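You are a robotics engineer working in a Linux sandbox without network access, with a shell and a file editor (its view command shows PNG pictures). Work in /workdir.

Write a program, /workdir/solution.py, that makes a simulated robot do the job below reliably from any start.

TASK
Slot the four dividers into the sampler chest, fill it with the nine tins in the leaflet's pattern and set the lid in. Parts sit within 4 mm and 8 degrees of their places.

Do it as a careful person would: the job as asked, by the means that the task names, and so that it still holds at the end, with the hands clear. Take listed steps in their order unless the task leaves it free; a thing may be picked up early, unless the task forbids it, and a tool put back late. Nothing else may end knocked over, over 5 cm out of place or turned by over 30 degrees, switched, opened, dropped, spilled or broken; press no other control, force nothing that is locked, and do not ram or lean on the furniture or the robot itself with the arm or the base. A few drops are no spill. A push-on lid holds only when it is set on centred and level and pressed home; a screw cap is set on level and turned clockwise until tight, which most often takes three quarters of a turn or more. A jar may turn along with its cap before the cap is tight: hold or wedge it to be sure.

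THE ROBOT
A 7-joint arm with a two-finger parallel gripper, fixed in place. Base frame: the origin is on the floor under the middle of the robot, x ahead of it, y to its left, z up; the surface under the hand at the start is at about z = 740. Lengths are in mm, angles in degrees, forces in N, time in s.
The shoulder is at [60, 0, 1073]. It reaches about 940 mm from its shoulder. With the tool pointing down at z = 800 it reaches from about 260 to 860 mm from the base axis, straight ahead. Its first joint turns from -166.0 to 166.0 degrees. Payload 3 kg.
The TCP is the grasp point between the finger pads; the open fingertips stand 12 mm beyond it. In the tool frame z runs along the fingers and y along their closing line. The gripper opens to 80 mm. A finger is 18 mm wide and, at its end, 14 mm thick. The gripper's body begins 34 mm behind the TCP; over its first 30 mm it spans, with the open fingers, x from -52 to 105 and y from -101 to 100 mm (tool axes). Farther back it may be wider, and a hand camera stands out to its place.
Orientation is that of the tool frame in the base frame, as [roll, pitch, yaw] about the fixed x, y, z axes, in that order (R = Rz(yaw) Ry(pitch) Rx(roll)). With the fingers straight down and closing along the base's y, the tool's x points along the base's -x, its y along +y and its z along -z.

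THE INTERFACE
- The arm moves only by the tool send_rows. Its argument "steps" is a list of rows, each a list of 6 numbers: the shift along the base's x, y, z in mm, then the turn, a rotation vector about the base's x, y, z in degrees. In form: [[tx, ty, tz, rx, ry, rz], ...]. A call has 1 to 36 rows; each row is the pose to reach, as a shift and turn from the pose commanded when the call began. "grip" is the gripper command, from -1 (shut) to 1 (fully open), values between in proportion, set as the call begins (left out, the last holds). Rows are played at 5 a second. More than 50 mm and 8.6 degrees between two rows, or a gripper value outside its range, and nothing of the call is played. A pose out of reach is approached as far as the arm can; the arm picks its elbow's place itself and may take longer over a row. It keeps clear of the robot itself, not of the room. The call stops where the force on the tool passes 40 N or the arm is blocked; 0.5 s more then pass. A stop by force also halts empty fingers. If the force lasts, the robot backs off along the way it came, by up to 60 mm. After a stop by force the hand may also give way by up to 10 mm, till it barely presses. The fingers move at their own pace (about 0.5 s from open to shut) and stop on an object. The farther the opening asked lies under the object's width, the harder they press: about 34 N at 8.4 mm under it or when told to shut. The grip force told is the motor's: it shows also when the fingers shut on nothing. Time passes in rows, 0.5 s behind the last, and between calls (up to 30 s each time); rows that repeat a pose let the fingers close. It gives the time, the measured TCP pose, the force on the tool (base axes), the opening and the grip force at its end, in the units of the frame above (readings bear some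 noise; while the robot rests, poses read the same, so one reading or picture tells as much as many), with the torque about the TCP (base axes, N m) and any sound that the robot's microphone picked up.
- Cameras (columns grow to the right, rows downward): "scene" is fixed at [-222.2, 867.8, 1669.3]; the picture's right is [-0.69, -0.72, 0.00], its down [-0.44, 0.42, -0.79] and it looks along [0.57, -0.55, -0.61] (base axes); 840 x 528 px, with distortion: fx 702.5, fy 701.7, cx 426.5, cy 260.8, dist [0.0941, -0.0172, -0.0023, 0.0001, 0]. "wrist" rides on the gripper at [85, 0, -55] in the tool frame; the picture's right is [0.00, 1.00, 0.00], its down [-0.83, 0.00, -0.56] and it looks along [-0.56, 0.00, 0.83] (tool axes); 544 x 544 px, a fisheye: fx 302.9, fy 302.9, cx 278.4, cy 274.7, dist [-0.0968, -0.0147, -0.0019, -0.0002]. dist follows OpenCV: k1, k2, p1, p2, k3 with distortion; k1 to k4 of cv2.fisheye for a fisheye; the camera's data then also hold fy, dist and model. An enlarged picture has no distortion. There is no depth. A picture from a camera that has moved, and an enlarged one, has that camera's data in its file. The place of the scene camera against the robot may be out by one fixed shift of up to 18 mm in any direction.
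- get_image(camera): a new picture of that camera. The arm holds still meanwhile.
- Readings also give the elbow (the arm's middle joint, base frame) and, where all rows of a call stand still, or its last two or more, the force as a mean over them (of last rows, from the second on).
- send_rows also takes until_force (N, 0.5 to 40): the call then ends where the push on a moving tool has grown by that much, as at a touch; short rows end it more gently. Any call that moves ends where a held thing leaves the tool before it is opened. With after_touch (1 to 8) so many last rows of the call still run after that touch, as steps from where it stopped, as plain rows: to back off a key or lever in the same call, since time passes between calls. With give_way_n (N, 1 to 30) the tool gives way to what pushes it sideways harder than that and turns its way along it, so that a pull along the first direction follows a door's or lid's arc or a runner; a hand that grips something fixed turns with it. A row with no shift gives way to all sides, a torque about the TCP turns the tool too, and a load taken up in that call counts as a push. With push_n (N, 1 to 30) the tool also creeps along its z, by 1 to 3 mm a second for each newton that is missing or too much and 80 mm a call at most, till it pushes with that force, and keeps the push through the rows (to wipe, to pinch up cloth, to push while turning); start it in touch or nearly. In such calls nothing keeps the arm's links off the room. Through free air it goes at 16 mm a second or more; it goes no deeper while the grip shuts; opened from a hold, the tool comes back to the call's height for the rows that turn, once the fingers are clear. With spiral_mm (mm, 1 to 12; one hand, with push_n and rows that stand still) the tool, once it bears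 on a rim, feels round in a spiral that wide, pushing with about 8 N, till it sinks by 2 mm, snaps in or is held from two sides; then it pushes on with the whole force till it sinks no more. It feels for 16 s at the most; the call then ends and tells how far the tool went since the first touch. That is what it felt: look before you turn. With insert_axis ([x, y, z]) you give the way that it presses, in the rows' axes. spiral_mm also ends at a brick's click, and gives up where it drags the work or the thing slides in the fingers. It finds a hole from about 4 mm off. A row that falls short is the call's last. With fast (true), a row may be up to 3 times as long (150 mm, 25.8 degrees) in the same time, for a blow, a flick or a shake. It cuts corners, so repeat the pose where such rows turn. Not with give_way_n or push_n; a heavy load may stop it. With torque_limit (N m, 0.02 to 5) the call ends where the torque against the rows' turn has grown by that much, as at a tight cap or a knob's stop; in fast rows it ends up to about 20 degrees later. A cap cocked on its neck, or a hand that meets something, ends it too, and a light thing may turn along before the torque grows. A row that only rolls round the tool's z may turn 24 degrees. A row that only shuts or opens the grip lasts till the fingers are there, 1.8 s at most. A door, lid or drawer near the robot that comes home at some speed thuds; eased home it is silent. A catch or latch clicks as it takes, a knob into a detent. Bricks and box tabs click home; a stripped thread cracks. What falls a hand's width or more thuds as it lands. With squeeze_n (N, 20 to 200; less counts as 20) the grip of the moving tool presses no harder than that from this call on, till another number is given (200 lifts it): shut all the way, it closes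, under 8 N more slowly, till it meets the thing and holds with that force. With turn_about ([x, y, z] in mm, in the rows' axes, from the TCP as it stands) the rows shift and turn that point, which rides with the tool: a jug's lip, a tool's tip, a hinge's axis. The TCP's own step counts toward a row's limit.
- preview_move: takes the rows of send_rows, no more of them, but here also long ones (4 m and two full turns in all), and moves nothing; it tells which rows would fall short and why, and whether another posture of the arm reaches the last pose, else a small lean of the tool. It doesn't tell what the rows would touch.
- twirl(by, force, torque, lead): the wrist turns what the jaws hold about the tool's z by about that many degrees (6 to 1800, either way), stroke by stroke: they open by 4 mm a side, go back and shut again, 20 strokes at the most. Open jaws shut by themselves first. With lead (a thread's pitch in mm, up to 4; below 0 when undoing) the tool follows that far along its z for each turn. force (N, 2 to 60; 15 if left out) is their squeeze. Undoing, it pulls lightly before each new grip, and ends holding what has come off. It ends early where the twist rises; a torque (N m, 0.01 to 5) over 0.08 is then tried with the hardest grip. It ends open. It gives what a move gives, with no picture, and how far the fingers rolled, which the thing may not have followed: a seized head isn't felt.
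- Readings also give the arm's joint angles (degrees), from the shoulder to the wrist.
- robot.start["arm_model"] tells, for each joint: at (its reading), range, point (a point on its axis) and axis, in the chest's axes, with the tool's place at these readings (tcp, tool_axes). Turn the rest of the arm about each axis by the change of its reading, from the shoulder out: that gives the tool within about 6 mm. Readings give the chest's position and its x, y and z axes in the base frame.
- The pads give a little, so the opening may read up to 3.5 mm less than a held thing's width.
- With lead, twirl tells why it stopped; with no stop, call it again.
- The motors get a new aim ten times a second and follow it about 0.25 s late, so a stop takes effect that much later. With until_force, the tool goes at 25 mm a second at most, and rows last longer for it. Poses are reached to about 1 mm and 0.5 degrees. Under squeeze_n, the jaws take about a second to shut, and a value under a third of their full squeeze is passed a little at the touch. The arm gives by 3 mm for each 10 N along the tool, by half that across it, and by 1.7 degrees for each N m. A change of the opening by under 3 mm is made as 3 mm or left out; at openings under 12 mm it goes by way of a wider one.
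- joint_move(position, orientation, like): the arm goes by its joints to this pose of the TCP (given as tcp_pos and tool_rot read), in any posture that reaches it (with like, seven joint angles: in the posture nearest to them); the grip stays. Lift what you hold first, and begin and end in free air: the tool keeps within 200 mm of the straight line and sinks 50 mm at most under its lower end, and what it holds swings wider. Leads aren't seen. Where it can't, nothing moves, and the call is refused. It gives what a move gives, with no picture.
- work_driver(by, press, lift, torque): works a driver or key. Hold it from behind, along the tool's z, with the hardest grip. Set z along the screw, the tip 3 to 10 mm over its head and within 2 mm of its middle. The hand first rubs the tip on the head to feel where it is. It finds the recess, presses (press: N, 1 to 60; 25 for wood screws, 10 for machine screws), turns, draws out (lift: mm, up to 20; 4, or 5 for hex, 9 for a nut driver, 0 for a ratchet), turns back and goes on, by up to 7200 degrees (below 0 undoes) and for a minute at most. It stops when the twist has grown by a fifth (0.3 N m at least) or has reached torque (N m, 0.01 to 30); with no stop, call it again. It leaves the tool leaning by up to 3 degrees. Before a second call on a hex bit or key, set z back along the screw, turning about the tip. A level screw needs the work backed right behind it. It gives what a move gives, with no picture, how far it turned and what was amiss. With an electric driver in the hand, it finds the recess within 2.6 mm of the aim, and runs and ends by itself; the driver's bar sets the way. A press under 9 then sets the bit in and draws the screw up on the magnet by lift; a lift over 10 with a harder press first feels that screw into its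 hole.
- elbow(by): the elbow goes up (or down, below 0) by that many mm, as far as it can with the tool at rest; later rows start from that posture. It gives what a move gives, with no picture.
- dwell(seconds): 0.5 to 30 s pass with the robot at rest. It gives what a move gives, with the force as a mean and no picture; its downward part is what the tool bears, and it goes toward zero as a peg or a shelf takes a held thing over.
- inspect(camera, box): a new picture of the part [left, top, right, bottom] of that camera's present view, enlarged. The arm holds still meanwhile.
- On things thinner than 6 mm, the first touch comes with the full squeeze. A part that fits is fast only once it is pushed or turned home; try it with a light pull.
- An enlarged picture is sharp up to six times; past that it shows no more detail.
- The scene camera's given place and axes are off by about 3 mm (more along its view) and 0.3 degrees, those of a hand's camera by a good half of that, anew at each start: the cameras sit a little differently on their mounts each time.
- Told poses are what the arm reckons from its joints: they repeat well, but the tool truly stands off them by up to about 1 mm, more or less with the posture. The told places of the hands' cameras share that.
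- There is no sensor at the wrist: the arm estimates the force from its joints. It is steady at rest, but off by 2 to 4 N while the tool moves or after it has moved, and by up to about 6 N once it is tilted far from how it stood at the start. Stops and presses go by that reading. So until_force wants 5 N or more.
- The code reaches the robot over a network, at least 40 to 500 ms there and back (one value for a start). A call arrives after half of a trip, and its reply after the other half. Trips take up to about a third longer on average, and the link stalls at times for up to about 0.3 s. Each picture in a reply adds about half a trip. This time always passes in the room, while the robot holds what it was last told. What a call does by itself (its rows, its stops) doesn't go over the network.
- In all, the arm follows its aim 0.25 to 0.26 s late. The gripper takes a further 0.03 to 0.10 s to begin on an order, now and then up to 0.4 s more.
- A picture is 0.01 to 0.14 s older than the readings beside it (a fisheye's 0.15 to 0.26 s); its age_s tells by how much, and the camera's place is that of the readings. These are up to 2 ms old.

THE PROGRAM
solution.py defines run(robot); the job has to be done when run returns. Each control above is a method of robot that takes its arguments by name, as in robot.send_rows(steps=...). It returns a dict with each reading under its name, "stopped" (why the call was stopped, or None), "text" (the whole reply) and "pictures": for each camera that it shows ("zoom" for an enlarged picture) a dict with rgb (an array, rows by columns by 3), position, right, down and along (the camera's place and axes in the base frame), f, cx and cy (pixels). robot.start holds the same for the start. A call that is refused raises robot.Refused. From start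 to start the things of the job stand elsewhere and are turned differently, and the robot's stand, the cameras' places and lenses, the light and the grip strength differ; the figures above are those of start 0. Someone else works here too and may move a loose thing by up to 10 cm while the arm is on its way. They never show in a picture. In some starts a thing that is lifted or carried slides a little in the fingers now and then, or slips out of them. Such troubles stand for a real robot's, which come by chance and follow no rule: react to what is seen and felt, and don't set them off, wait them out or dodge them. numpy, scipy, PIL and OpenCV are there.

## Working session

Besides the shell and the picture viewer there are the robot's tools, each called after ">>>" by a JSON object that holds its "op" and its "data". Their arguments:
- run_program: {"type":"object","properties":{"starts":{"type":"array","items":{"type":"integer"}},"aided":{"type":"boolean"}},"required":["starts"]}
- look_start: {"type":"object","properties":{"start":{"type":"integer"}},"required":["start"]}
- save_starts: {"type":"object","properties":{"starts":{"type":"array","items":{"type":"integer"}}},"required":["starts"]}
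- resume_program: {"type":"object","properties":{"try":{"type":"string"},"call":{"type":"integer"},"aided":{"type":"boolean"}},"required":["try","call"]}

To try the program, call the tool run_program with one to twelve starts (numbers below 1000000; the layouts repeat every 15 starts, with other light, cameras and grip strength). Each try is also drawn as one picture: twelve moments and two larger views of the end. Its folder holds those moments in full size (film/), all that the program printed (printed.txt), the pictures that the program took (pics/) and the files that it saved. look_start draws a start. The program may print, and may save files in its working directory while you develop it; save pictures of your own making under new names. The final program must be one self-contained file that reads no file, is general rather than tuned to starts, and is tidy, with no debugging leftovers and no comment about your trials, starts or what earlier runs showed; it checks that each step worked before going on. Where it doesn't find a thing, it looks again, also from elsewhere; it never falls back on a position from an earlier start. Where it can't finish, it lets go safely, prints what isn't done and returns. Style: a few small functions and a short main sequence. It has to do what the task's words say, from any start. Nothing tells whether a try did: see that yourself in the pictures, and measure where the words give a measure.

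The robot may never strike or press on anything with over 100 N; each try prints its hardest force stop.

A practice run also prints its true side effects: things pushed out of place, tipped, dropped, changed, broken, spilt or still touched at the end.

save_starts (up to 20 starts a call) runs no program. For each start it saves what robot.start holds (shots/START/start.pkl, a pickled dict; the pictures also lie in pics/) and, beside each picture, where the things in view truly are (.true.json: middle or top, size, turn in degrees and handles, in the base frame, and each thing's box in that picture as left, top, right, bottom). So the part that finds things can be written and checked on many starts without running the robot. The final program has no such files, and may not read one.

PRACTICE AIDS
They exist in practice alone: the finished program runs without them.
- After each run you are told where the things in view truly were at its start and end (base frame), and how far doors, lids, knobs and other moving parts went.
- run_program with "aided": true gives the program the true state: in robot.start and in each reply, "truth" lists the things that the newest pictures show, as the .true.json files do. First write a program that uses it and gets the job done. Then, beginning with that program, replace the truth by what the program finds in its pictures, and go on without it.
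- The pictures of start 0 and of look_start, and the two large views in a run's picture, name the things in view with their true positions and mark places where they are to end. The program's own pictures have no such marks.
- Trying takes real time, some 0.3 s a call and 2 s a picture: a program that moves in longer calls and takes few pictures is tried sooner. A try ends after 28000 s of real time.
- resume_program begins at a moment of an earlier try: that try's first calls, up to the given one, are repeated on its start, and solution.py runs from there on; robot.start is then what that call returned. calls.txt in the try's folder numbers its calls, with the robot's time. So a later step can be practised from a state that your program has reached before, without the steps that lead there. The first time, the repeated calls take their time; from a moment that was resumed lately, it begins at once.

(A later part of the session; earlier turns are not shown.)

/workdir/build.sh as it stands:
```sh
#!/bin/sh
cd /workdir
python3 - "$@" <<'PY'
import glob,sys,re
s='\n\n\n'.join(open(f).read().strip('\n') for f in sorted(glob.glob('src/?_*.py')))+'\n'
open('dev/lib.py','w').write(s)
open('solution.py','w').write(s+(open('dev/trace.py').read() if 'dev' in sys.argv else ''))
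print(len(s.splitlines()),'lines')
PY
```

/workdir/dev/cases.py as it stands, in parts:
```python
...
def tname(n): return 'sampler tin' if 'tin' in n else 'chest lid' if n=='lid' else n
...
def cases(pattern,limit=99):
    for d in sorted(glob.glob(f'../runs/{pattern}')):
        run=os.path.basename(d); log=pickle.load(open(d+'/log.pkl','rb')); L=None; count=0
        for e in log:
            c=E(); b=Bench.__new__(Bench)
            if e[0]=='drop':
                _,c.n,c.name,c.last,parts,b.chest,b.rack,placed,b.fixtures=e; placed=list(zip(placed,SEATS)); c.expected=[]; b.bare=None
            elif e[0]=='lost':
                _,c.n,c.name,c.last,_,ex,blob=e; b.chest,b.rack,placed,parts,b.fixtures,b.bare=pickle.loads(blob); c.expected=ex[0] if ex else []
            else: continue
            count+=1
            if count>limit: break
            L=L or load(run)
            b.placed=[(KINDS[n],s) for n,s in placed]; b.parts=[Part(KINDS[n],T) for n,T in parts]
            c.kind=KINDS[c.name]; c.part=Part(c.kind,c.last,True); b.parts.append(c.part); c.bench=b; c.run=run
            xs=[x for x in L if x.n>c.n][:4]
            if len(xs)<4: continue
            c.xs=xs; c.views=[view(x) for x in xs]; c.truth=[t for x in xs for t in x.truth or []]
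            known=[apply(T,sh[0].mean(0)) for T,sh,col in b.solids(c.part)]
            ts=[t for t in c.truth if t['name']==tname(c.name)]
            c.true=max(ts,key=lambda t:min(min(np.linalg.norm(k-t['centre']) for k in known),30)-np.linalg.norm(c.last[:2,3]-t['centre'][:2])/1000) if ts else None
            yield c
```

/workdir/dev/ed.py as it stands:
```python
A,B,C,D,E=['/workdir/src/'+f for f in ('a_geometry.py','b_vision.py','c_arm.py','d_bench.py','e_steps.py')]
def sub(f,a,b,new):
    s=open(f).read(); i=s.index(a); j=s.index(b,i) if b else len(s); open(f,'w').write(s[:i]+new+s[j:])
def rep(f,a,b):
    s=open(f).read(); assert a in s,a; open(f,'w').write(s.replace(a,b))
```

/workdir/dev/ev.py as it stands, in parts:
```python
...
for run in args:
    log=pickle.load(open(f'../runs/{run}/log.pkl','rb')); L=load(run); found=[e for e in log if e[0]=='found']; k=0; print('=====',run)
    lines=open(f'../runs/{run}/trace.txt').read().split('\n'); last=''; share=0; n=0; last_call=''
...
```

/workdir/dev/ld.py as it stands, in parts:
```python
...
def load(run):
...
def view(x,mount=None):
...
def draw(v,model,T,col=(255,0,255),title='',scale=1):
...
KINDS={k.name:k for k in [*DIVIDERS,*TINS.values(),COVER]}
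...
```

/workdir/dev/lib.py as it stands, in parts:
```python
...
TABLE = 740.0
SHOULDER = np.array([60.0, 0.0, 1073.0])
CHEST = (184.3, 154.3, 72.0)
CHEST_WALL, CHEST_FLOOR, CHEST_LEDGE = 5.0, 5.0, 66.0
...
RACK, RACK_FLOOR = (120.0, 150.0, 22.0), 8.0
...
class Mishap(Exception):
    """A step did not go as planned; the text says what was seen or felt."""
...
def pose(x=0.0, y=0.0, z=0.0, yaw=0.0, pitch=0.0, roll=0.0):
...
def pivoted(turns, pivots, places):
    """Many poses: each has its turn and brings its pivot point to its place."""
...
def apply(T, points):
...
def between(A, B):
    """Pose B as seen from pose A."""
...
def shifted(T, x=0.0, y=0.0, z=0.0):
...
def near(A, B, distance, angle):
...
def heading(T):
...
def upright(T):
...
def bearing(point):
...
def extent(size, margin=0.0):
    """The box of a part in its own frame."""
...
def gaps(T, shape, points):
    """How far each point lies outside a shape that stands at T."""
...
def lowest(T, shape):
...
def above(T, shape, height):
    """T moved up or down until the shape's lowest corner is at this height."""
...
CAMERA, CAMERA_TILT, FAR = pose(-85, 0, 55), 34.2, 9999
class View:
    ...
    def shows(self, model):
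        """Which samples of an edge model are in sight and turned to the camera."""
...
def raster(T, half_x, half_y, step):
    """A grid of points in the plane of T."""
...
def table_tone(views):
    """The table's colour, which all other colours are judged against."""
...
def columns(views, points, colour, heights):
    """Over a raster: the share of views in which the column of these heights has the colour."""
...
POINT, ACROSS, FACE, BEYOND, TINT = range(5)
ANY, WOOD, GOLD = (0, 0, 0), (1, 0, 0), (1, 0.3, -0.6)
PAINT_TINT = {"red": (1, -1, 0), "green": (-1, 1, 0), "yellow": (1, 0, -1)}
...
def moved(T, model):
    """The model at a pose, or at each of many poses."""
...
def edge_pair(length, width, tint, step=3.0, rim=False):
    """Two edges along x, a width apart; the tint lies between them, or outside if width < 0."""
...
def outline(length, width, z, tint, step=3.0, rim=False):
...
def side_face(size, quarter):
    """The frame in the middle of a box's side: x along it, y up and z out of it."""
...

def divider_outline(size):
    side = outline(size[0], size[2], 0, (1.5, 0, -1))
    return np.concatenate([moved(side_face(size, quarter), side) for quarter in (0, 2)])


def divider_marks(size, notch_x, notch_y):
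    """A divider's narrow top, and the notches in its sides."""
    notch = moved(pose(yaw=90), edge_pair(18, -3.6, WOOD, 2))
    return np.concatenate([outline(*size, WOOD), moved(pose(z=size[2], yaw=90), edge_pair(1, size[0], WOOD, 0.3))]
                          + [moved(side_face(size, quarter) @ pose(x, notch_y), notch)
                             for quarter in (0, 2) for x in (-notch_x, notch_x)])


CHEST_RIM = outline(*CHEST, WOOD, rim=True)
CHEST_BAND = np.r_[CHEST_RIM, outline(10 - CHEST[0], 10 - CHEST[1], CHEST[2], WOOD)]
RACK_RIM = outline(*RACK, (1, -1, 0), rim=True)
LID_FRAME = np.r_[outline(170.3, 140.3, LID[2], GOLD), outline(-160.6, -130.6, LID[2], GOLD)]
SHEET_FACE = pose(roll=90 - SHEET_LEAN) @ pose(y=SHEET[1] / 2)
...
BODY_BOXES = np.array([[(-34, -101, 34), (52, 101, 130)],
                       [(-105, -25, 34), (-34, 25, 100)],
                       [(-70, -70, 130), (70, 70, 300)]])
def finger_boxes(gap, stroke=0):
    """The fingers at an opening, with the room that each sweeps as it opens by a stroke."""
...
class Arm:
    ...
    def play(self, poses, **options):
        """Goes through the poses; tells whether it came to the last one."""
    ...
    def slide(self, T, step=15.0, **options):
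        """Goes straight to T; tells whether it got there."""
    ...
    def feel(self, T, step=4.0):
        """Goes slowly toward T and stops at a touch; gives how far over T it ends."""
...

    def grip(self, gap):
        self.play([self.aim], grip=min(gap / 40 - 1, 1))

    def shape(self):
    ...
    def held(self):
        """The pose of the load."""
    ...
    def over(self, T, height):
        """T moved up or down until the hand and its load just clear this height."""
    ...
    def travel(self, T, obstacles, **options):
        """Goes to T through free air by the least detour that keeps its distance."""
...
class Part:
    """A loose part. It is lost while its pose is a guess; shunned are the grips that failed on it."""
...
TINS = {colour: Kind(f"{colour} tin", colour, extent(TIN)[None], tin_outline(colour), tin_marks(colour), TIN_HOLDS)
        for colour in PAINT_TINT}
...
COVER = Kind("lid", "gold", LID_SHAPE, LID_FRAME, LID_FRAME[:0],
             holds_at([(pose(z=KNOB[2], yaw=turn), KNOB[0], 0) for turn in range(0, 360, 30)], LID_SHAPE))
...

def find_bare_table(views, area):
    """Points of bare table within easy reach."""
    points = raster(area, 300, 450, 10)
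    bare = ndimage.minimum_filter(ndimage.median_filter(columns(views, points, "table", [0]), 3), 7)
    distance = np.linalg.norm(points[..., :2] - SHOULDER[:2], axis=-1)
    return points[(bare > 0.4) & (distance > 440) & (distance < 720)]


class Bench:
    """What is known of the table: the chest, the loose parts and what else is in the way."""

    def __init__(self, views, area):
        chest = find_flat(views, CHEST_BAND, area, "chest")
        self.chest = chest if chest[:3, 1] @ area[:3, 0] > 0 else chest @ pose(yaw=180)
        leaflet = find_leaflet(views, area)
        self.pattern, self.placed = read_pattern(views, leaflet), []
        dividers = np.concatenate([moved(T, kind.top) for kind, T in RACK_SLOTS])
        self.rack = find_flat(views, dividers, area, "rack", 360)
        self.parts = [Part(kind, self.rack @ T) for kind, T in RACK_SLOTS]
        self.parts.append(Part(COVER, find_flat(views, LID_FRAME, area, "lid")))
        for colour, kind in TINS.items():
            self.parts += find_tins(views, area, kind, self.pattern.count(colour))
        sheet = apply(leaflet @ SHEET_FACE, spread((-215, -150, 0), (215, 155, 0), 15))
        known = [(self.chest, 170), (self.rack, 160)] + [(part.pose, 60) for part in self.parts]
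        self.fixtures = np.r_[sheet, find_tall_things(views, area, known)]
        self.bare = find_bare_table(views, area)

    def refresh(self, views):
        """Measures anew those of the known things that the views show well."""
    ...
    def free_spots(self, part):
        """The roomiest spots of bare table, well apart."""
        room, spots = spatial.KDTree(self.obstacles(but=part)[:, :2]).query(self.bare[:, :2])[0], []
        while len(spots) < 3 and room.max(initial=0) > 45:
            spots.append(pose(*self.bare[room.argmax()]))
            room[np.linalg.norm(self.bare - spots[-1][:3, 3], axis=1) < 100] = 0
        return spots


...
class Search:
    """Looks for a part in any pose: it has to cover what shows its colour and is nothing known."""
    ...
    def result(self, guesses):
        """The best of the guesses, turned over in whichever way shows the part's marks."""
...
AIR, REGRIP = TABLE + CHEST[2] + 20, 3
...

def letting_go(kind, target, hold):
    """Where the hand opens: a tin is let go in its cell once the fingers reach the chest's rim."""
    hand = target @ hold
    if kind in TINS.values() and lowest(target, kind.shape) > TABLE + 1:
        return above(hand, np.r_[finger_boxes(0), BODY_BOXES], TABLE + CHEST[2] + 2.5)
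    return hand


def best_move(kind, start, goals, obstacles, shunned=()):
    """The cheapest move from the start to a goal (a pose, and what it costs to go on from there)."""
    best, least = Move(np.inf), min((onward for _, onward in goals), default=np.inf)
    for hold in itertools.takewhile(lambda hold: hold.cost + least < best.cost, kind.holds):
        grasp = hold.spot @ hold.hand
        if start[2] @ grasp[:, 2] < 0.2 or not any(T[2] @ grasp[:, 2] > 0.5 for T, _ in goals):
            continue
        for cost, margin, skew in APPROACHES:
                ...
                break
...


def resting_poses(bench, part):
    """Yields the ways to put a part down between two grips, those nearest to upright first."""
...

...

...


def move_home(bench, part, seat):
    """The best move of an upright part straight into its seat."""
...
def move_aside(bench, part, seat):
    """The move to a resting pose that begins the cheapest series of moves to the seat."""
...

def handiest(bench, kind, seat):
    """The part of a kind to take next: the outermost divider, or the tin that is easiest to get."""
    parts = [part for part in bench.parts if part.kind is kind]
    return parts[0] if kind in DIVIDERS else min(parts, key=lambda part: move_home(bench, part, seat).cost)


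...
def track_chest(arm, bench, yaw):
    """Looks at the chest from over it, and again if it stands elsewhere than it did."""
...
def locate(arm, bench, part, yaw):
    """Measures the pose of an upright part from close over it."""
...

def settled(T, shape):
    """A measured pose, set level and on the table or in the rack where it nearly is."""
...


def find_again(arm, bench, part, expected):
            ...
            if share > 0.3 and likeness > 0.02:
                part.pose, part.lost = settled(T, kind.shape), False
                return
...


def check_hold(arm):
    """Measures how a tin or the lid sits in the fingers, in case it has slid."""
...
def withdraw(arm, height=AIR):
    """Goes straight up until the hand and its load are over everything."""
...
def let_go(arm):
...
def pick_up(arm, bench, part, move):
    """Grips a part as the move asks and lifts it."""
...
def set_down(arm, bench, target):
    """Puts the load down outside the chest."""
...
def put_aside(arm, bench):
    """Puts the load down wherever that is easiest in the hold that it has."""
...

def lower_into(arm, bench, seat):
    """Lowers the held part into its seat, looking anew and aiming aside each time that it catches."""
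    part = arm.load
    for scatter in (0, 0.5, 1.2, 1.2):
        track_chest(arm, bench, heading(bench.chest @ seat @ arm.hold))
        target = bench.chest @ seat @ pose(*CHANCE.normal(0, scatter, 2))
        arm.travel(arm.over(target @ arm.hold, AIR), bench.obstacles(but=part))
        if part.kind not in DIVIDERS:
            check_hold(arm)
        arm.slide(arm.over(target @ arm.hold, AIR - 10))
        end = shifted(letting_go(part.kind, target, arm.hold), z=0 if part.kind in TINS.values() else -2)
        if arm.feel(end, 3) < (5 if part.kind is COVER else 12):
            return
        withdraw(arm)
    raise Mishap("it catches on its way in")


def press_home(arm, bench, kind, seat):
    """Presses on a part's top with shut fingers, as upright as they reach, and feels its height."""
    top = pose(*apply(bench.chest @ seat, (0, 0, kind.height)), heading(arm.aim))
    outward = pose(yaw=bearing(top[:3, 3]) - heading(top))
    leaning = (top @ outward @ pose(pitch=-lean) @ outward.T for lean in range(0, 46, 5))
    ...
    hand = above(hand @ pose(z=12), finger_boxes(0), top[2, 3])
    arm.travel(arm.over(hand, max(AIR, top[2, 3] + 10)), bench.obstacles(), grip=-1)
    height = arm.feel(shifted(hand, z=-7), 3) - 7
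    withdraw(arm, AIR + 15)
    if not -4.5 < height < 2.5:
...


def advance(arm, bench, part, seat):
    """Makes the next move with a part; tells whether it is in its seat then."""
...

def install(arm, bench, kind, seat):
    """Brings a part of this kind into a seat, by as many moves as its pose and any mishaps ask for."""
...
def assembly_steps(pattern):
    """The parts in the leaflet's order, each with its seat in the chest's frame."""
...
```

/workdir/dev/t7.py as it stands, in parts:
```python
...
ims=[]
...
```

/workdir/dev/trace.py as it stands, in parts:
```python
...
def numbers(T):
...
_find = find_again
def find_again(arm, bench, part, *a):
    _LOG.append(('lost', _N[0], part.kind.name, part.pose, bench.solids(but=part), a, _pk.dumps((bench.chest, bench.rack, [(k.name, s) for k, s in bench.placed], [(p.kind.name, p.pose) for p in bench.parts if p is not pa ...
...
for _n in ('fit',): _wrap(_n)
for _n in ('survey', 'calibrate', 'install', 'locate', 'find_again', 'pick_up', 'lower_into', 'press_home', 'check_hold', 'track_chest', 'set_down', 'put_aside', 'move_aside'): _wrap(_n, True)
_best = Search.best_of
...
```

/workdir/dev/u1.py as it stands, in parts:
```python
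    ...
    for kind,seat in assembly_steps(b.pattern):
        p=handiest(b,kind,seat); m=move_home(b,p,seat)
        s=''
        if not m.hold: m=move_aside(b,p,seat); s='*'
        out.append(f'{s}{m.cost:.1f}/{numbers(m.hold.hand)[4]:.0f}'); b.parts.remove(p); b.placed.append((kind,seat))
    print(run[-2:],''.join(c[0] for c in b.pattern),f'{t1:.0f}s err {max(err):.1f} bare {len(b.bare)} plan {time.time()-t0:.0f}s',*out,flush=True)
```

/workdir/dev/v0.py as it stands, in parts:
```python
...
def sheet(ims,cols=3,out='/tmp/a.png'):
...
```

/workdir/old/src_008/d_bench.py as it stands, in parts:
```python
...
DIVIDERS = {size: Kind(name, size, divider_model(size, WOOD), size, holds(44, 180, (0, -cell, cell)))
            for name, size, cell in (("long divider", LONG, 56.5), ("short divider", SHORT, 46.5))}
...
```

View /tmp/a.png

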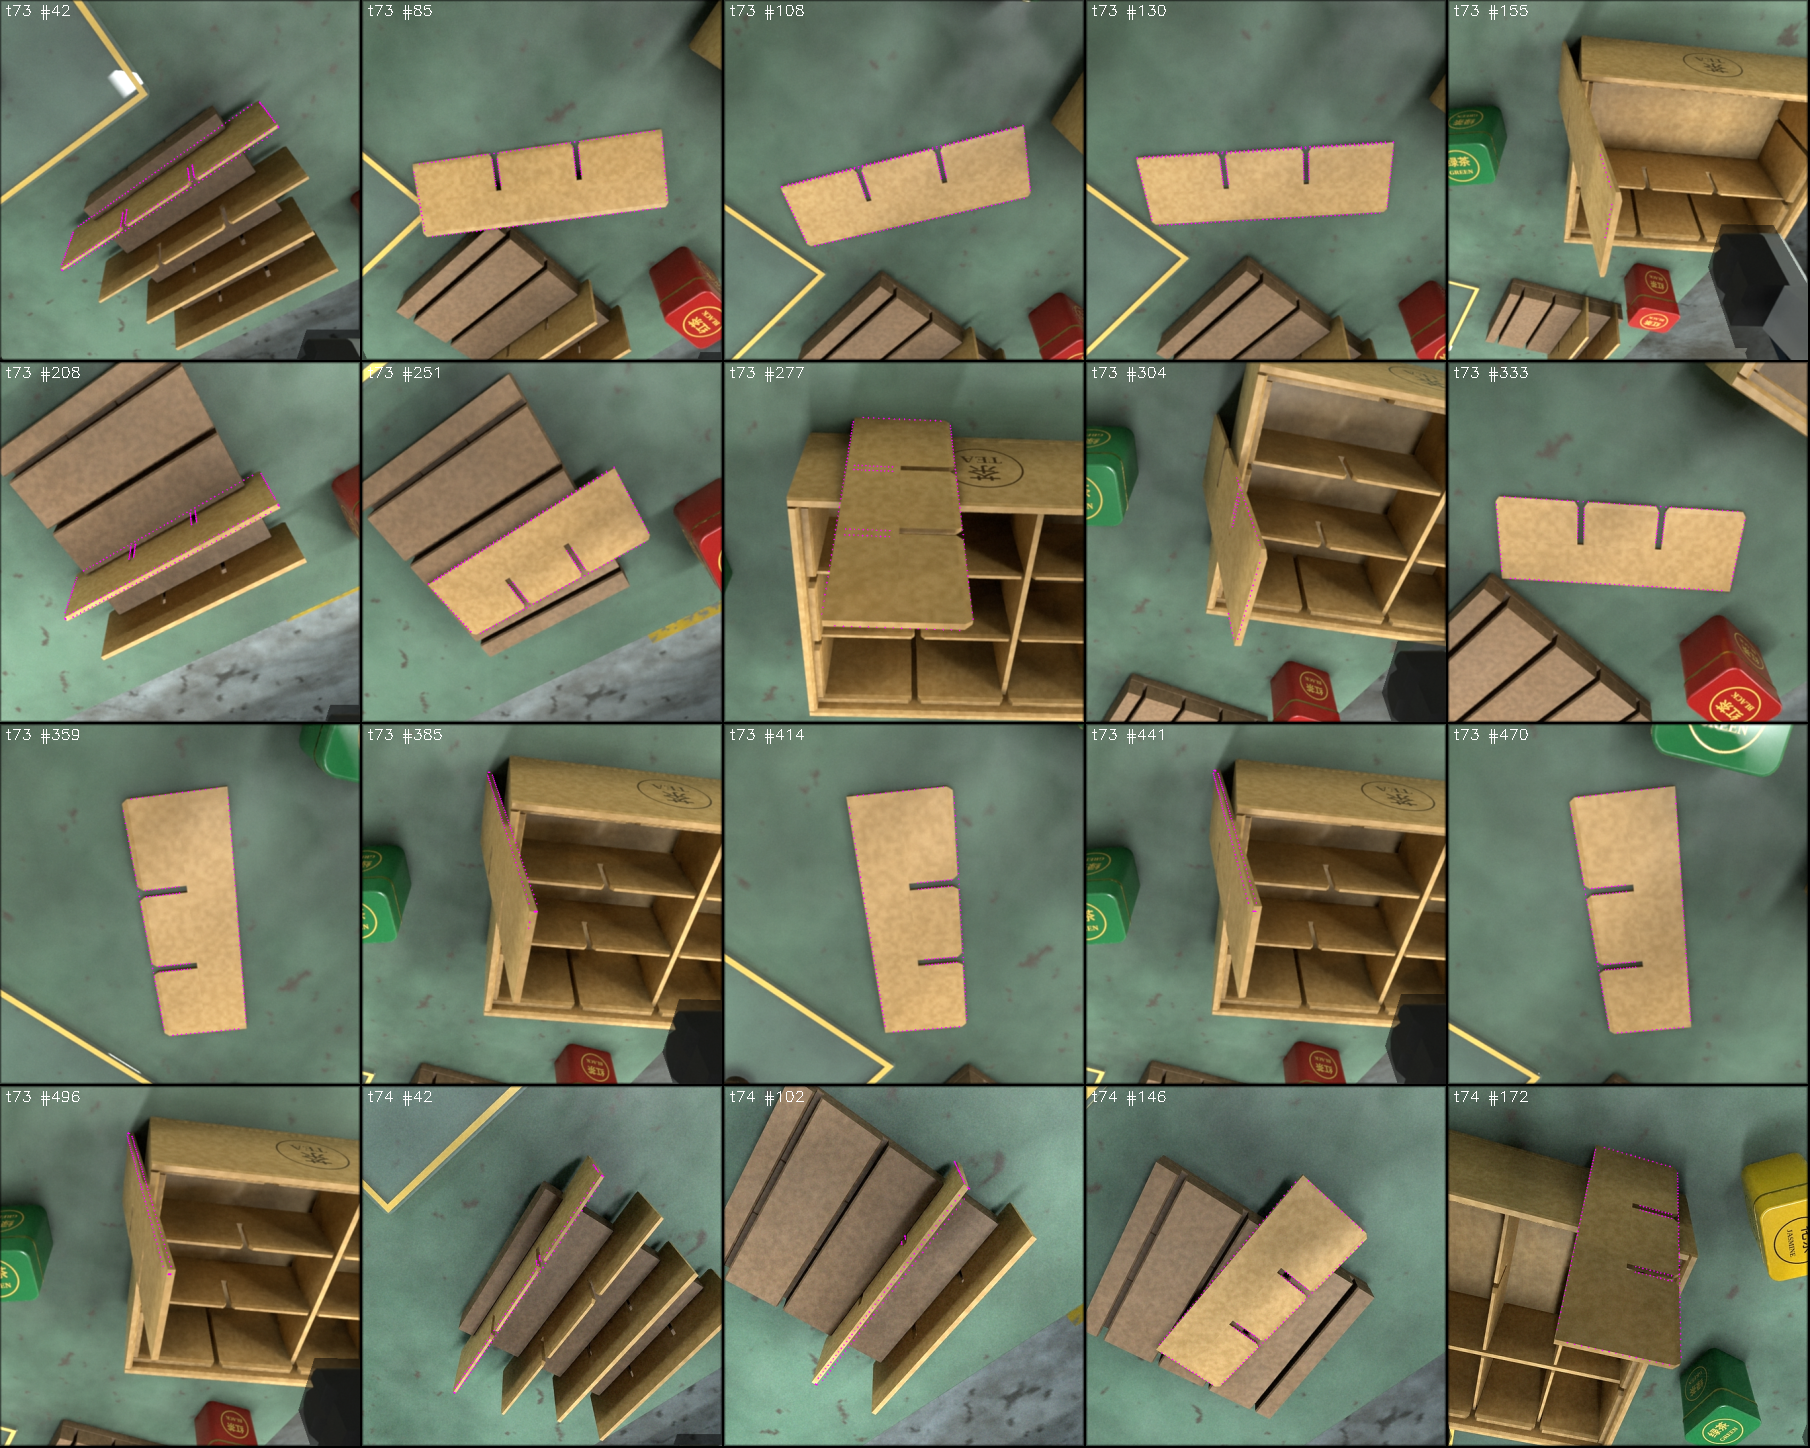

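```bash
cd /workdir; cat > dev/u6.py <<'EOF'
from cases import *
from multiprocessing import Pool
def one(a):
    run,k=a; rng=np.random.default_rng(k)
    log=pickle.load(open(f'../runs/{run}/log.pkl','rb')); L=load(run); out=[]; ims=[]
    for e in log:
        if e[0]=='lost': lost=e
        if e[0]!='found' or sys.argv[2] not in e[2]: continue
        _,m,name,T=e; kind=KINDS[name]; b=Bench.__new__(Bench)
        b.chest,b.rack,placed,parts,b.fixtures,b.bare=pickle.loads(lost[6]); b.placed=[(KINDS[n],s) for n,s in placed]; b.parts=[Part(KINDS[n],P) for n,P in parts]
        xs=[x for x in L if x.n<=m][-8:]; wide=[view(x) for x in xs[:4]]; vs=[view(x) for x in xs[4:]]; b.refresh(wide)
        ts=[t for x in xs[4:] for t in x.truth or [] if t['name']==tname(name)]; c=apply(T,kind.middle)
        t=min(ts,key=lambda t:np.linalg.norm(c-t['centre']))
        if len(sys.argv)>3 and not eval(sys.argv[3]): continue
        S=Search(vs,kind,b,table_tone(wide)); M=pose(*kind.middle)
        T0=T@M@pose(*rng.normal(0,1,3),*rng.normal(0,1,3))@np.linalg.inv(M)
        sc=[]; f=lib.fit
        def g(*a,**k): r=f(*a,**k); sc.append(r[1]); return r
        lib.fit=g; R,s,l=S.result([T0]); lib.fit=f
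        out.append(f"{run[-2:]} #{m} {name[:5]} z{t['centre'][2]:.0f} s{s:.2f} l{l:.2f} err {(apply(R,kind.middle)-t['centre']).round(1)} tilt {np.degrees(np.arccos(R[2,2].clip(-1,1))):.0f}/{t['tilt']} {'same' if R[:3,2]@T[:3,2]>0.5 else 'FLIP'} {np.sort(sc[1:])[::-1][:4]}")
        v=max(vs,key=lambda v:v.shows(moved(R,kind.marks[kind.marks[:,FACE,2]<.5] if len(kind.marks) else kind.model)).sum())
        ims.append(cv2.resize(draw(v,kind.model,R),(400,400),interpolation=cv2.INTER_AREA)); cv2.putText(ims[-1],f'{run[-2:]} #{m}',(5,15),0,.5,(255,255,255))
    return out,ims
import lib
runs=[os.path.basename(d) for d in sorted(glob.glob('../runs/'+sys.argv[1]))]
res=Pool(2).map(one,[(r,k) for k,r in enumerate(runs)])
for o,_ in res:
    for l in o: print(l)
sheet([i for _,ims in res for i in ims][:20],5)
EOF
cat > /tmp/e1.py <<'EOF'
from ed import *
sub(B,'def divider_outline','CHEST_RIM =','''def divider_outline(size):
    side = outline(size[0], size[2], 0, PLY, rim=True)
    return np.concatenate([moved(side_face(size, quarter), side) for quarter in (0, 2)])


def divider_marks(size, notch_x, notch_y):
    """A divider's four narrow faces, and the notches in its sides."""
    top = np.r_[outline(*size, WOOD), moved(pose(z=size[2], yaw=90), edge_pair(1, size[0], WOOD, 0.3))]
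    foot, end = (edge_pair(length - 10, size[1], PLY, rim=True) for length in size[::2])
    notch = moved(pose(yaw=90), edge_pair(18, -3.6, WOOD, 1))
    return np.concatenate([top, moved(pose(roll=180), foot)]
                          + [moved(side_face(size, quarter) @ pose(yaw=90), end) for quarter in (1, 3)]
                          + [moved(side_face(size, quarter) @ pose(x, notch_y), notch)
                             for quarter in (0, 2) for x in (-notch_x, notch_x)])


''')
rep(B,'ANY, WOOD, GOLD = (0, 0, 0), (1, 0, 0), (1, 0.3, -0.6)','WOOD, PLY, GOLD = (1, 0, 0), (1.5, 0, -1), (1, 0.3, -0.6)')
EOF
grep -n "ANY" src/*; PYTHONPATH=dev python3 /tmp/e1.py; ./build.sh; cd dev; timeout 550 python3 u6.py '013_*' div "t['centre'][2]>768"
```

```text
src/b_vision.py:107:ANY, WOOD, GOLD = (0, 0, 0), (1, 0, 0), (1, 0.3, -0.6)
1257 lines
70 #59 long  z774 s0.82 l0.48 err [0.1 0.1 0.8] tilt 3/4 same [0.82 0.82 0.69 0.68]
70 #119 short z774 s0.88 l0.40 err [ 1.  -0.6  0.4] tilt 2/0 same [0.88 0.88 0.62 0.62]
70 #206 short z811 s0.70 l0.25 err [ 0.3 -0.7  0.8] tilt 90/90 same [0.7  0.7  0.62 0.62]
70 #262 short z811 s0.69 l0.22 err [ 0.2 -0.2  1.2] tilt 90/90 FLIP [0.69 0.69 0.58 0.58]
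70 #289 short z811 s0.72 l0.22 err [0.3 0.2 0.6] tilt 90/90 same [0.72 0.72 0.51 0.51]
71 #134 long  z786 s0.80 l1.05 err [-0.3 -0.6 -0.3] tilt 89/90 same [0.8  0.8  0.44 0.44]
71 #160 long  z826 s0.65 l0.30 err [-0.3 -0.2 -0. ] tilt 90/90 same [0.65 0.65 0.38 0.38]
71 #215 long  z826 s0.64 l0.34 err [-0.5  0.1 -0.3] tilt 90/90 same [0.64 0.64 0.36 0.36]
71 #270 long  z826 s0.71 l0.18 err [-0.1 -0.6  0.8] tilt 91/90 same [0.71 0.71 0.38 0.38]
73 #42 long  z774 s0.86 l0.53 err [ 0.6 -0.2 -0.3] tilt 0/0 same [0.86 0.86 0.63 0.63]
73 #155 long  z826 s0.71 l0.20 err [ 0.3 -0.6 -0.5] tilt 90/90 same [0.71 0.71 0.55 0.55]
73 #208 short z774 s0.86 l0.51 err [ 1.2 -0.1  0.1] tilt 2/2 same [0.86 0.86 0.54 0.54]
73 #277 short z812 s0.73 l0.21 err [ 0.8 -0.4  0.2] tilt 90/90 FLIP [0.73 0.73 0.59 0.59]
73 #304 short z811 s0.81 l0.22 err [ 0.8 -1.   0.3] tilt 90/90 same [0.81 0.81 0.6  0.6 ]
73 #385 short z811 s0.72 l0.17 err [ 0.7 -1.2  0.1] tilt 90/90 same [0.72 0.72 0.57 0.57]
73 #441 short z811 s0.73 l0.16 err [ 0.4 -0.4  0.2] tilt 90/90 same [0.73 0.73 0.55 0.55]
73 #496 short z811 s0.73 l0.22 err [ 0.2 -0.7 -0. ] tilt 90/90 same [0.73 0.73 0.58 0.58]
74 #42 long  z774 s0.88 l0.54 err [ 0.1 -0.2  0.4] tilt 0/1 same [0.88 0.88 0.72 0.72]
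74 #102 short z774 s0.90 l0.56 err [0.6 0.1 0.3] tilt 4/5 same [0.9  0.9  0.61 0.61]
74 #172 short z811 s0.75 l0.21 err [-0.1 -0.5  0.2] tilt 90/90 same [0.75 0.75 0.53 0.53]
74 #198 short z811 s0.69 l0.19 err [0.4 0.2 0.6] tilt 90/90 same [0.7  0.69 0.48 0.48]
74 #253 short z811 s0.74 l0.23 err [0.1 0.3 0.4] tilt 90/90 same [0.74 0.74 0.49 0.49]
74 #279 short z811 s0.72 l0.24 err [ 0.3 -0.2  0.8] tilt 90/90 same [0.73 0.72 0.44 0.44]
74 #339 short z811 s0.73 l0.22 err [ 0.2 -0.4  0.6] tilt 90/90 same [0.73 0.73 0.49 0.49]
74 #365 short z811 s0.73 l0.24 err [ 0.3 -0.2  0.8] tilt 90/90 FLIP [0.73 0.73 0.44 0.44]
76 #80 short z774 s0.85 l0.43 err [0.2 0.1 0.4] tilt 1/0 same [0.85 0.85 0.49 0.49]
76 #175 short z810 s0.75 l0.20 err [-1.  -0.6  0.2] tilt 90/90 FLIP [0.75 0.75 0.43 0.43]
76 #202 short z811 s0.62 l0.25 err [ 0.2 -0.3  0.6] tilt 90/90 same [0.62 0.62 0.41 0.4 ]
76 #257 short z811 s0.68 l0.23 err [-0.1 -0.7  0.4] tilt 90/90 same [0.68 0.68 0.43 0.42]
76 #284 short z811 s0.72 l0.27 err [-0.2 -0.1  1.1] tilt 90/90 same [0.72 0.72 0.41 0.41]
```

```bash
cd /workdir; cat > /tmp/e1.py <<'EOF'
from ed import *
rep(C,'''    def grip(self, gap):''','''    def probe(self):
        """Feels round in a small spiral for the opening under the load, and pushes it in."""
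        self.play([self.aim] * 2, push_n=10, spiral_mm=4, insert_axis=[0, 0, -1])
        self.slide(shifted(self.aim, z=3))

    def grip(self, gap):''')
sub(D,'def find_bare_table','class Bench','''def find_table(views, area):
    """Points of the table top within easy reach and well away from its edges."""
    points = raster(area, 300, 450, 10)
    bare = ndimage.minimum_filter(ndimage.median_filter(columns(views, points, "table", [0]), 3), 7) > 0.4
    edges = spatial.ConvexHull(points[bare, :2]).equations
    inland = (points[..., :2] @ edges[:, :2].T + edges[:, 2]).max(-1) < -50
    distance = np.linalg.norm(points[..., :2] - SHOULDER[:2], axis=-1)
    return points[inland & (distance > 440) & (distance < 720)]


''')
rep(D,'self.bare = find_bare_table(views, area)','self.bare = find_table(views, area)')
rep(D,'The roomiest spots of bare table','The roomiest spots of the table')
sub(E,'def settled','def find_again','''def settled(bench, kind, T):
    """A measured pose, set level and on the table, the rack or the chest's floor where it nearly is."""
    middle, axis = apply(T, kind.middle), T[:3, np.abs(T[2, :3]).argmax()]
    if abs(axis[2]) > np.cos(np.radians(5)):
        T = pivoted(Rotation.from_rotvec([np.cross(axis * np.sign(axis[2]), (0, 0, 1))]), middle, middle)[0] @ T
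    levels = [0]
    for place, size, floors in ((bench.rack, RACK, [RACK_FLOOR, RACK[2]]), (bench.chest, CHEST, [CHEST_FLOOR])):
        if gaps(place, extent((*size[:2], FAR))[None], middle) == 0:
            levels = floors
    level = min(TABLE + np.array(levels), key=lambda level: abs(lowest(T, kind.shape) - level))
    return above(T, kind.shape, level) if abs(lowest(T, kind.shape) - level) < 4 else T


''')
rep(E,'settled(T, kind.shape), False','settled(bench, kind, T), False')
sub(E,'def letting_go','def best_move','''def letting_go(kind, target, hold):
    """Where the hand opens: a tin or a divider that is part way in is let go at the chest's rim."""
    hand = target @ hold
    if kind is COVER or lowest(target, kind.shape) < TABLE + 1:
        return hand
    depth = min(lowest(hand, BODY_BOXES) - 3, np.inf if kind in DIVIDERS else lowest(hand, finger_boxes(0)))
    return shifted(hand, z=np.clip(TABLE + CHEST[2] + 2.5 - depth, 0, 38))


''')
sub(E,'def resting_poses','def handiest','''def leaning_on(T, size, height, lean):
    """Frames for the middle of a plate of this height that leans on a box's outside."""
    return [T @ side_face(size, quarter) @ pose(x, size[2] / 2, 2.5, roll=-lean) @ pose(y=height / 2 - size[2])
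            for quarter in range(4) for x in (0, -35, 35)]


def resting_poses(bench, part):
    """Yields the ways to put a part down between two grips, those nearest to upright first."""
    kind, obstacles = part.kind, bench.obstacles(but=part)

    def laid(frames, yaws, rolls, room):
        turns = [pose(yaw=yaw, roll=roll) @ pose(*-kind.middle) for yaw in yaws for roll in rolls]
        poses = [above(frame @ turn, kind.shape, TABLE) for frame in frames for turn in turns]
        return [T for T in poses if gaps(T, kind.shape, obstacles).min() > room]

    spots, compass = bench.free_spots(part), range(0, 360, 45)
    if kind in DIVIDERS:
        yield laid(leaning_on(bench.rack, RACK, kind.height, 12), [0], [-90], 0.5)
        yield laid(leaning_on(bench.chest, CHEST, np.ptp(kind.shape[..., 0]), 8), (90, -90), (90, -90), 0.5)
        yield laid(spots, compass, (90, -90), 20)
    else:
        yield laid(spots, compass, [0], 20)
        yield laid([spot @ pose(yaw=yaw, roll=90) for spot in spots for yaw in compass], range(0, 360, 90), [0], 20)


def next_move(bench, part, seat, regrips=3):
    """The first of the cheapest series of moves, by way of resting poses, that ends in the seat."""
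    goals, obstacles = [(bench.chest @ seat @ pose(yaw=yaw), 0) for yaw in (0, 180)], bench.obstacles(but=part)
    best = best_move(part.kind, part.pose, goals, obstacles, part.shunned)
    for count, poses in enumerate(itertools.islice(resting_poses(bench, part), regrips), 1):
        if best.cost > (count + 0.5) * REGRIP:
            costs = [best_move(part.kind, T, goals, obstacles).cost + REGRIP for T in poses]
            goals = sorted(goals + [goal for goal in zip(poses, costs) if goal[1] < np.inf], key=lambda goal: goal[1])
            best = best_move(part.kind, part.pose, goals, obstacles, part.shunned)
    return best


''')
rep(E,'move_home(bench, part, seat).cost)','next_move(bench, part, seat, 0).cost)')
rep(E,'+ 20, 3\n','+ 20, 8\n')
sub(E,'def lower_into','def press_home','''def lower_into(arm, bench, seat):
    """Lowers the held part into its seat; where it catches, feels for the way and then looks anew."""
    part = arm.load
    for _ in range(3):
        track_chest(arm, bench, heading(bench.chest @ seat @ arm.hold))
        target = bench.chest @ seat
        arm.travel(arm.over(target @ arm.hold, AIR), bench.obstacles(but=part))
        if part.kind not in DIVIDERS:
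            check_hold(arm)
        arm.slide(arm.over(target @ arm.hold, AIR - 10))
        arm.feel(shifted(letting_go(part.kind, target, arm.hold), z=0 if part.kind in TINS.values() else -2), 3)
        for probes_left in (2, 1, 0):
            if arm.held()[2, 3] < max(target[2, 3] + 3, TABLE + 50):
                return
            if probes_left:
                arm.probe()
        withdraw(arm)
    raise Mishap("it catches on its way in")


''')
rep(E,'arm.over(hand, max(AIR, top[2, 3] + 10))','arm.over(hand, AIR + 20)')
rep(E,'withdraw(arm, AIR + 15)','withdraw(arm, AIR + 20)')
sub(E,'def advance','def install','''def in_seat(bench, T, seat):
    return any(near(T, bench.chest @ seat @ pose(yaw=yaw), 5, 6) for yaw in (0, 180))


def advance(arm, bench, part, seat):
    """Makes the next move with a part; tells whether it is in its seat then."""
    if arm.load:
        put_aside(arm, bench)
    if part.lost:
        find_again(arm, bench, part, [bench.chest @ seat, part.origin, part.pose])
    if not in_seat(bench, part.pose, seat):
        if upright(part.pose):
            move = next_move(bench, part, seat, 0)
            locate(arm, bench, part, heading(move.entry) if move.hold else bearing(part.pose[:3, 3]) + 150)
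        move = next_move(bench, part, seat)
        if not move.hold:
            raise Mishap("no grip takes it from where it lies")
        pick_up(arm, bench, part, move)
        if not in_seat(bench, move.target, seat):
            set_down(arm, bench, move.target)
            return False
        lower_into(arm, bench, between(bench.chest, move.target))
        let_go(arm)
        part.pose = bench.chest @ seat
    press_home(arm, bench, part.kind, seat)
    return True


''')
s=open('/workdir/dev/trace.py').read().replace(", 'move_aside'","").replace("'put_aside'): _wrap","'put_aside'): _wrap"); open('/workdir/dev/trace.py','w').write(s)
s=open('/workdir/dev/u1.py').read().replace("m=move_home(b,p,seat)","m=next_move(b,p,seat)").replace("if not m.hold: m=move_aside(b,p,seat); s='*'","if not in_seat(b,m.target,seat): s='*'"); open('/workdir/dev/u1.py','w').write(s)
EOF
PYTHONPATH=dev python3 /tmp/e1.py; ./build.sh; cat > dev/u7.py <<'EOF'
"""offline planner on the found poses"""
from cases import *
def N(T): return str(numbers(T).round().astype(int)).replace('  ',' ')
import warnings; warnings.filterwarnings('ignore')
for d in sorted(glob.glob('../runs/'+sys.argv[1])):
    run=os.path.basename(d); log=pickle.load(open(d+'/log.pkl','rb')); k=0
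    for e in log:
        if e[0]=='lost': lost=e
        if e[0]!='found' or sys.argv[2] not in e[2]: continue
        _,m,name,T=e; kind=KINDS[name]; b=Bench.__new__(Bench)
        if upright(T) or (k:=k+1)>int(sys.argv[3]): continue
        b.chest,b.rack,placed,parts,b.fixtures,b.bare=pickle.loads(lost[6]); b.placed=[(KINDS[n],s) for n,s in placed]; b.parts=[Part(KINDS[n],P) for n,P in parts]
        p=Part(kind,T); b.parts.append(p); seat=between(b.chest,lost[5][0][0]); seat=pose(*seat[:2,3].round(),seat[2,3],round(heading(seat)/90)*90) if 0 else [s for kk,s in assembly_steps(['red']*9)][len(placed) if name!='lid' else -1]
        print(run[-2:],m,name,N(T))
        for _ in range(4):
            t0=time.time(); mv=next_move(b,p,seat)
            if not mv.hold: print('   none',f'{time.time()-t0:.0f}s'); break
            print(f'   {time.time()-t0:.0f}s cost {mv.cost:.1f} w{mv.hold.width:.0f} o{mv.opening:.0f} hold',N(mv.hold.spot@mv.hold.hand),'to',N(mv.target),flush=True); p.pose=mv.target
            if in_seat(b,mv.target,seat): break
EOF
cd dev; (timeout 560 python3 u1.py > /tmp/o1 2>&1 & timeout 560 python3 u7.py '013_*' div 2 > /tmp/o2 2>&1; wait); cut -c1-2,18- /tmp/o1; cat /tmp/o2
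```

```text
1272 lines
im77264404 [2200, 2208, 3752, 3752, 3752, 338]
30rr 3.3 bare 1846 plan 1s 2.3/0 2.3/0 2.1/0 1.7/0 1.2/0 1.1/0 1.0/0 1.2/0 1.0/0 1.6/12 0.9/0 1.6/0 1.7/12 2.2/22
31rr 3.3 bare 1047 plan 3s 3.3/0 2.3/0 2.3/0 4.0/-12 1.2/0 2.2/12 3.3/30 0.7/0 1.2/0 4.7/12 1.4/0 3.4/-30 2.2/12 6.0/38
33rr 4.0 bare 1834 plan 1s 2.4/0 2.4/0 2.2/0 1.9/0 1.9/0 0.9/0 1.6/0 0.9/0 2.0/12 1.1/0 1.9/0 1.5/0 3.3/-22 1.3/0
34rr 7.1 bare 1833 plan 1s 2.4/0 2.4/0 2.2/0 1.7/0 1.3/0 0.8/0 0.8/0 0.8/0 1.6/0 1.7/12 1.7/0 1.6/0 3.0/0 1.6/12
36rr 3.3 bare 1558 plan 2s 2.3/0 2.3/0 2.4/0 2.1/0 1.1/0 1.1/0 1.2/0 0.9/0 1.0/0 1.1/0 1.3/0 1.4/0 8.4/30 3.0/30
40rr 3.4 bare 1354 plan 2s 2.2/0 2.2/0 2.4/0 1.9/0 1.5/0 1.2/0 1.0/0 1.0/0 1.1/0 1.1/0 1.8/0 0.8/0 5.8/12 2.2/22
45rr 2.7 bare 1850 plan 1s 2.3/0 2.3/0 2.1/0 1.7/0 1.2/0 1.1/0 1.0/0 1.2/0 1.0/0 1.5/12 0.9/0 1.6/0 1.6/12 2.2/22
46rr 2.4 bare 1035 plan 4s 3.2/0 2.3/0 2.3/0 3.9/-12 1.2/0 2.2/12 3.4/22 0.7/0 1.2/0 4.7/12 1.4/0 4.0/22 2.2/12 6.0/38
47rr 3.1 bare 1670 plan 1s 2.3/0 2.3/0 2.2/0 1.7/0 1.3/0 1.1/0 1.4/0 0.8/0 1.3/0 1.1/0 1.3/0 1.3/0 1.4/12 3.1/30
48rr 2.6 bare 1892 plan 2s 2.4/0 2.4/0 2.2/0 1.9/0 1.9/0 0.9/0 1.5/0 0.9/0 1.8/0 1.1/0 1.9/0 1.5/0 3.1/-22 1.5/0
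49rr 3.9 bare 1703 plan 2s 2.4/0 2.4/0 2.2/0 1.7/0 1.3/0 0.8/0 0.8/0 0.8/0 1.6/0 1.7/12 1.8/0 1.5/0 3.0/0 1.6/12
50rr 5.7 bare 2143 plan 1s 2.2/0 2.2/0 2.3/0 1.9/0 1.3/0 1.2/0 0.9/0 1.2/0 0.8/0 1.1/0 2.2/12 1.8/0 1.4/0 1.4/0
51rr 4.9 bare 1482 plan 2s 2.3/0 2.3/0 2.4/0 2.1/0 1.0/0 1.1/0 1.2/0 0.9/0 1.2/0 1.1/0 1.5/0 1.4/0 4.7/45 3.0/30
52rr 3.8 bare 1997 plan 2s 2.4/0 2.4/0 2.2/0 2.0/0 1.2/0 0.9/0 1.2/0 1.3/0 0.7/0 1.9/0 1.5/0 1.8/0 1.8/0 1.7/12
53rr 3.8 bare 1431 plan 2s 2.3/0 2.3/0 2.2/0 1.8/0 1.2/0 1.1/0 1.1/0 1.3/0 1.0/0 1.8/0 1.0/0 2.8/22 0.9/0 4.3/30
54rr 2.0 bare 1949 plan 1s 2.7/0 2.3/0 2.1/0 1.7/0 1.2/0 0.9/0 1.2/0 1.0/0 1.2/0 1.1/0 1.8/0 1.6/0 1.6/0 3.0/30
56rr 2.5 bare 1373 plan 2s 2.2/0 2.2/0 2.3/0 1.8/0 1.9/0 1.2/0 1.0/0 1.0/0 2.8/-12 1.0/0 1.2/0 0.8/0 3.0/0 2.5/22
57rr 3.3 bare 1874 plan 1s 2.4/0 2.4/0 2.2/0 1.9/0 1.0/0 1.0/0 1.2/0 1.1/0 1.0/0 1.2/0 1.3/0 1.6/0 1.0/0 1.6/12
70 180 short divider [669 23 742 -90  0 90]
   53s cost 28.3 w52 o70 hold [ 47 11 26 -22  0 -90] to [ 481 437 811 -131 -90  8]
   0s cost 11.0 w3 o21 hold [74 0 3 0 52 0] to [481 556 745 139  0  0]
70 206 short divider [476 434 814 48 90 -10]
   0s cost 8.5 w3 o21 hold [-66  0 43 180 52  0] to [481 556 745 -41  0  0]
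71 60 long divider [157 715 764 139  7 -90]
   63s cost 49.2 w52 o78 hold [-56 -12 26 150  0 -90] to [366 494 826 35 90 -8]
   17s cost 26.1 w3 o21 hold [-79  0 26  0 -90  0] to [311 519 826 125 90  8]
   3s cost 16.6 w3 o36 hold [ 0  0 62 180 38  0] to [ 385 574 745 -145  0  0]
71 82 long divider [179 715 764 155  5 -90]
   66s cost 64.6 w52 o70 hold [-56 -11 26 168  0 -90] to [622 75 742 180  0 -90]
   61s cost 45.1 w52 o70 hold [-56 -12 26 150  0 -90] to [369 493 826 35 90 -8]
   17s cost 26.1 w3 o21 hold [-79  0 26  0 -90  0] to [313 518 826 125 90  8]
   3s cost 16.7 w3 o36 hold [ 0  0 62 180 38  0] to [ 388 573 745 -145  0  0]
73 85 long divider [ 87 614 762  99 -180 -66]
   48s cost 43.4 w52 o78 hold [ 0 -11 26 158  0 -90] to [196 625 742  0  0 -90]
   9s cost 23.4 w52 o70 hold [  0 -11  26 -158  0 -90] to [ 157 455 826 -118 -90  -8]
   0s cost 4.7 w3 o21 hold [56 0 47 0 38 0] to [241 399 745 62  0  0]
73 108 long divider [129 621 742 98  3 90]
   7s cost 22.7 w52 o70 hold [ 56 11 26 -22  0 -90] to [ 296 379 826 -118 -90  8]
   0s cost 4.5 w3 o21 hold [56 0 47 0 38 0] to [244 397 745 62  0  0]
74 146 short divider [ 96 633 764 -47 -172  90]
   67s cost 48.0 w52 o78 hold [ -63  4  26 -135  0  90] to [ 434 714 811 -141  90  -8]
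   12s cost 24.6 w3 o21 hold [ -64  0  26 -180  90  0] to [389 545 811 -51 90 -8]
   1s cost 14.9 w3 o21 hold [-47  0 47 180 38  0] to [ 53 597 740 -31  0 -12]
   0s cost 2.0 w3 o21 hold [ 0  0 44 180  0  0] to [ 463 580 745 -141  0  0]
74 172 short divider [454 488 811 39 90 -11]
   12s cost 24.4 w52 o70 hold [-64  0 26 90  0 -90] to [391 545 811 -51 90 -8]
   1s cost 14.8 w3 o21 hold [-47  0 47 180 38  0] to [ 56 603 740 -32  0 -12]
   0s cost 2.0 w3 o21 hold [ 0  0 44 180  0  0] to [ 465 580 745 -141  0  0]
76 123 short divider [118 564 742 -31  0 -90]
   45s cost 53.6 w52 o78 hold [ 63  -9  26 -180  0 -90] to [667 68 742 -90  0 -90]
   45s cost 31.3 w52 o70 hold [ 47 -12 26 38  0 90] to [629 579 811 31 -90 -8]
   0s cost 11.8 w3 o28 hold [66 0 43 0 52 0] to [559 630 745 -59  0  0]
```

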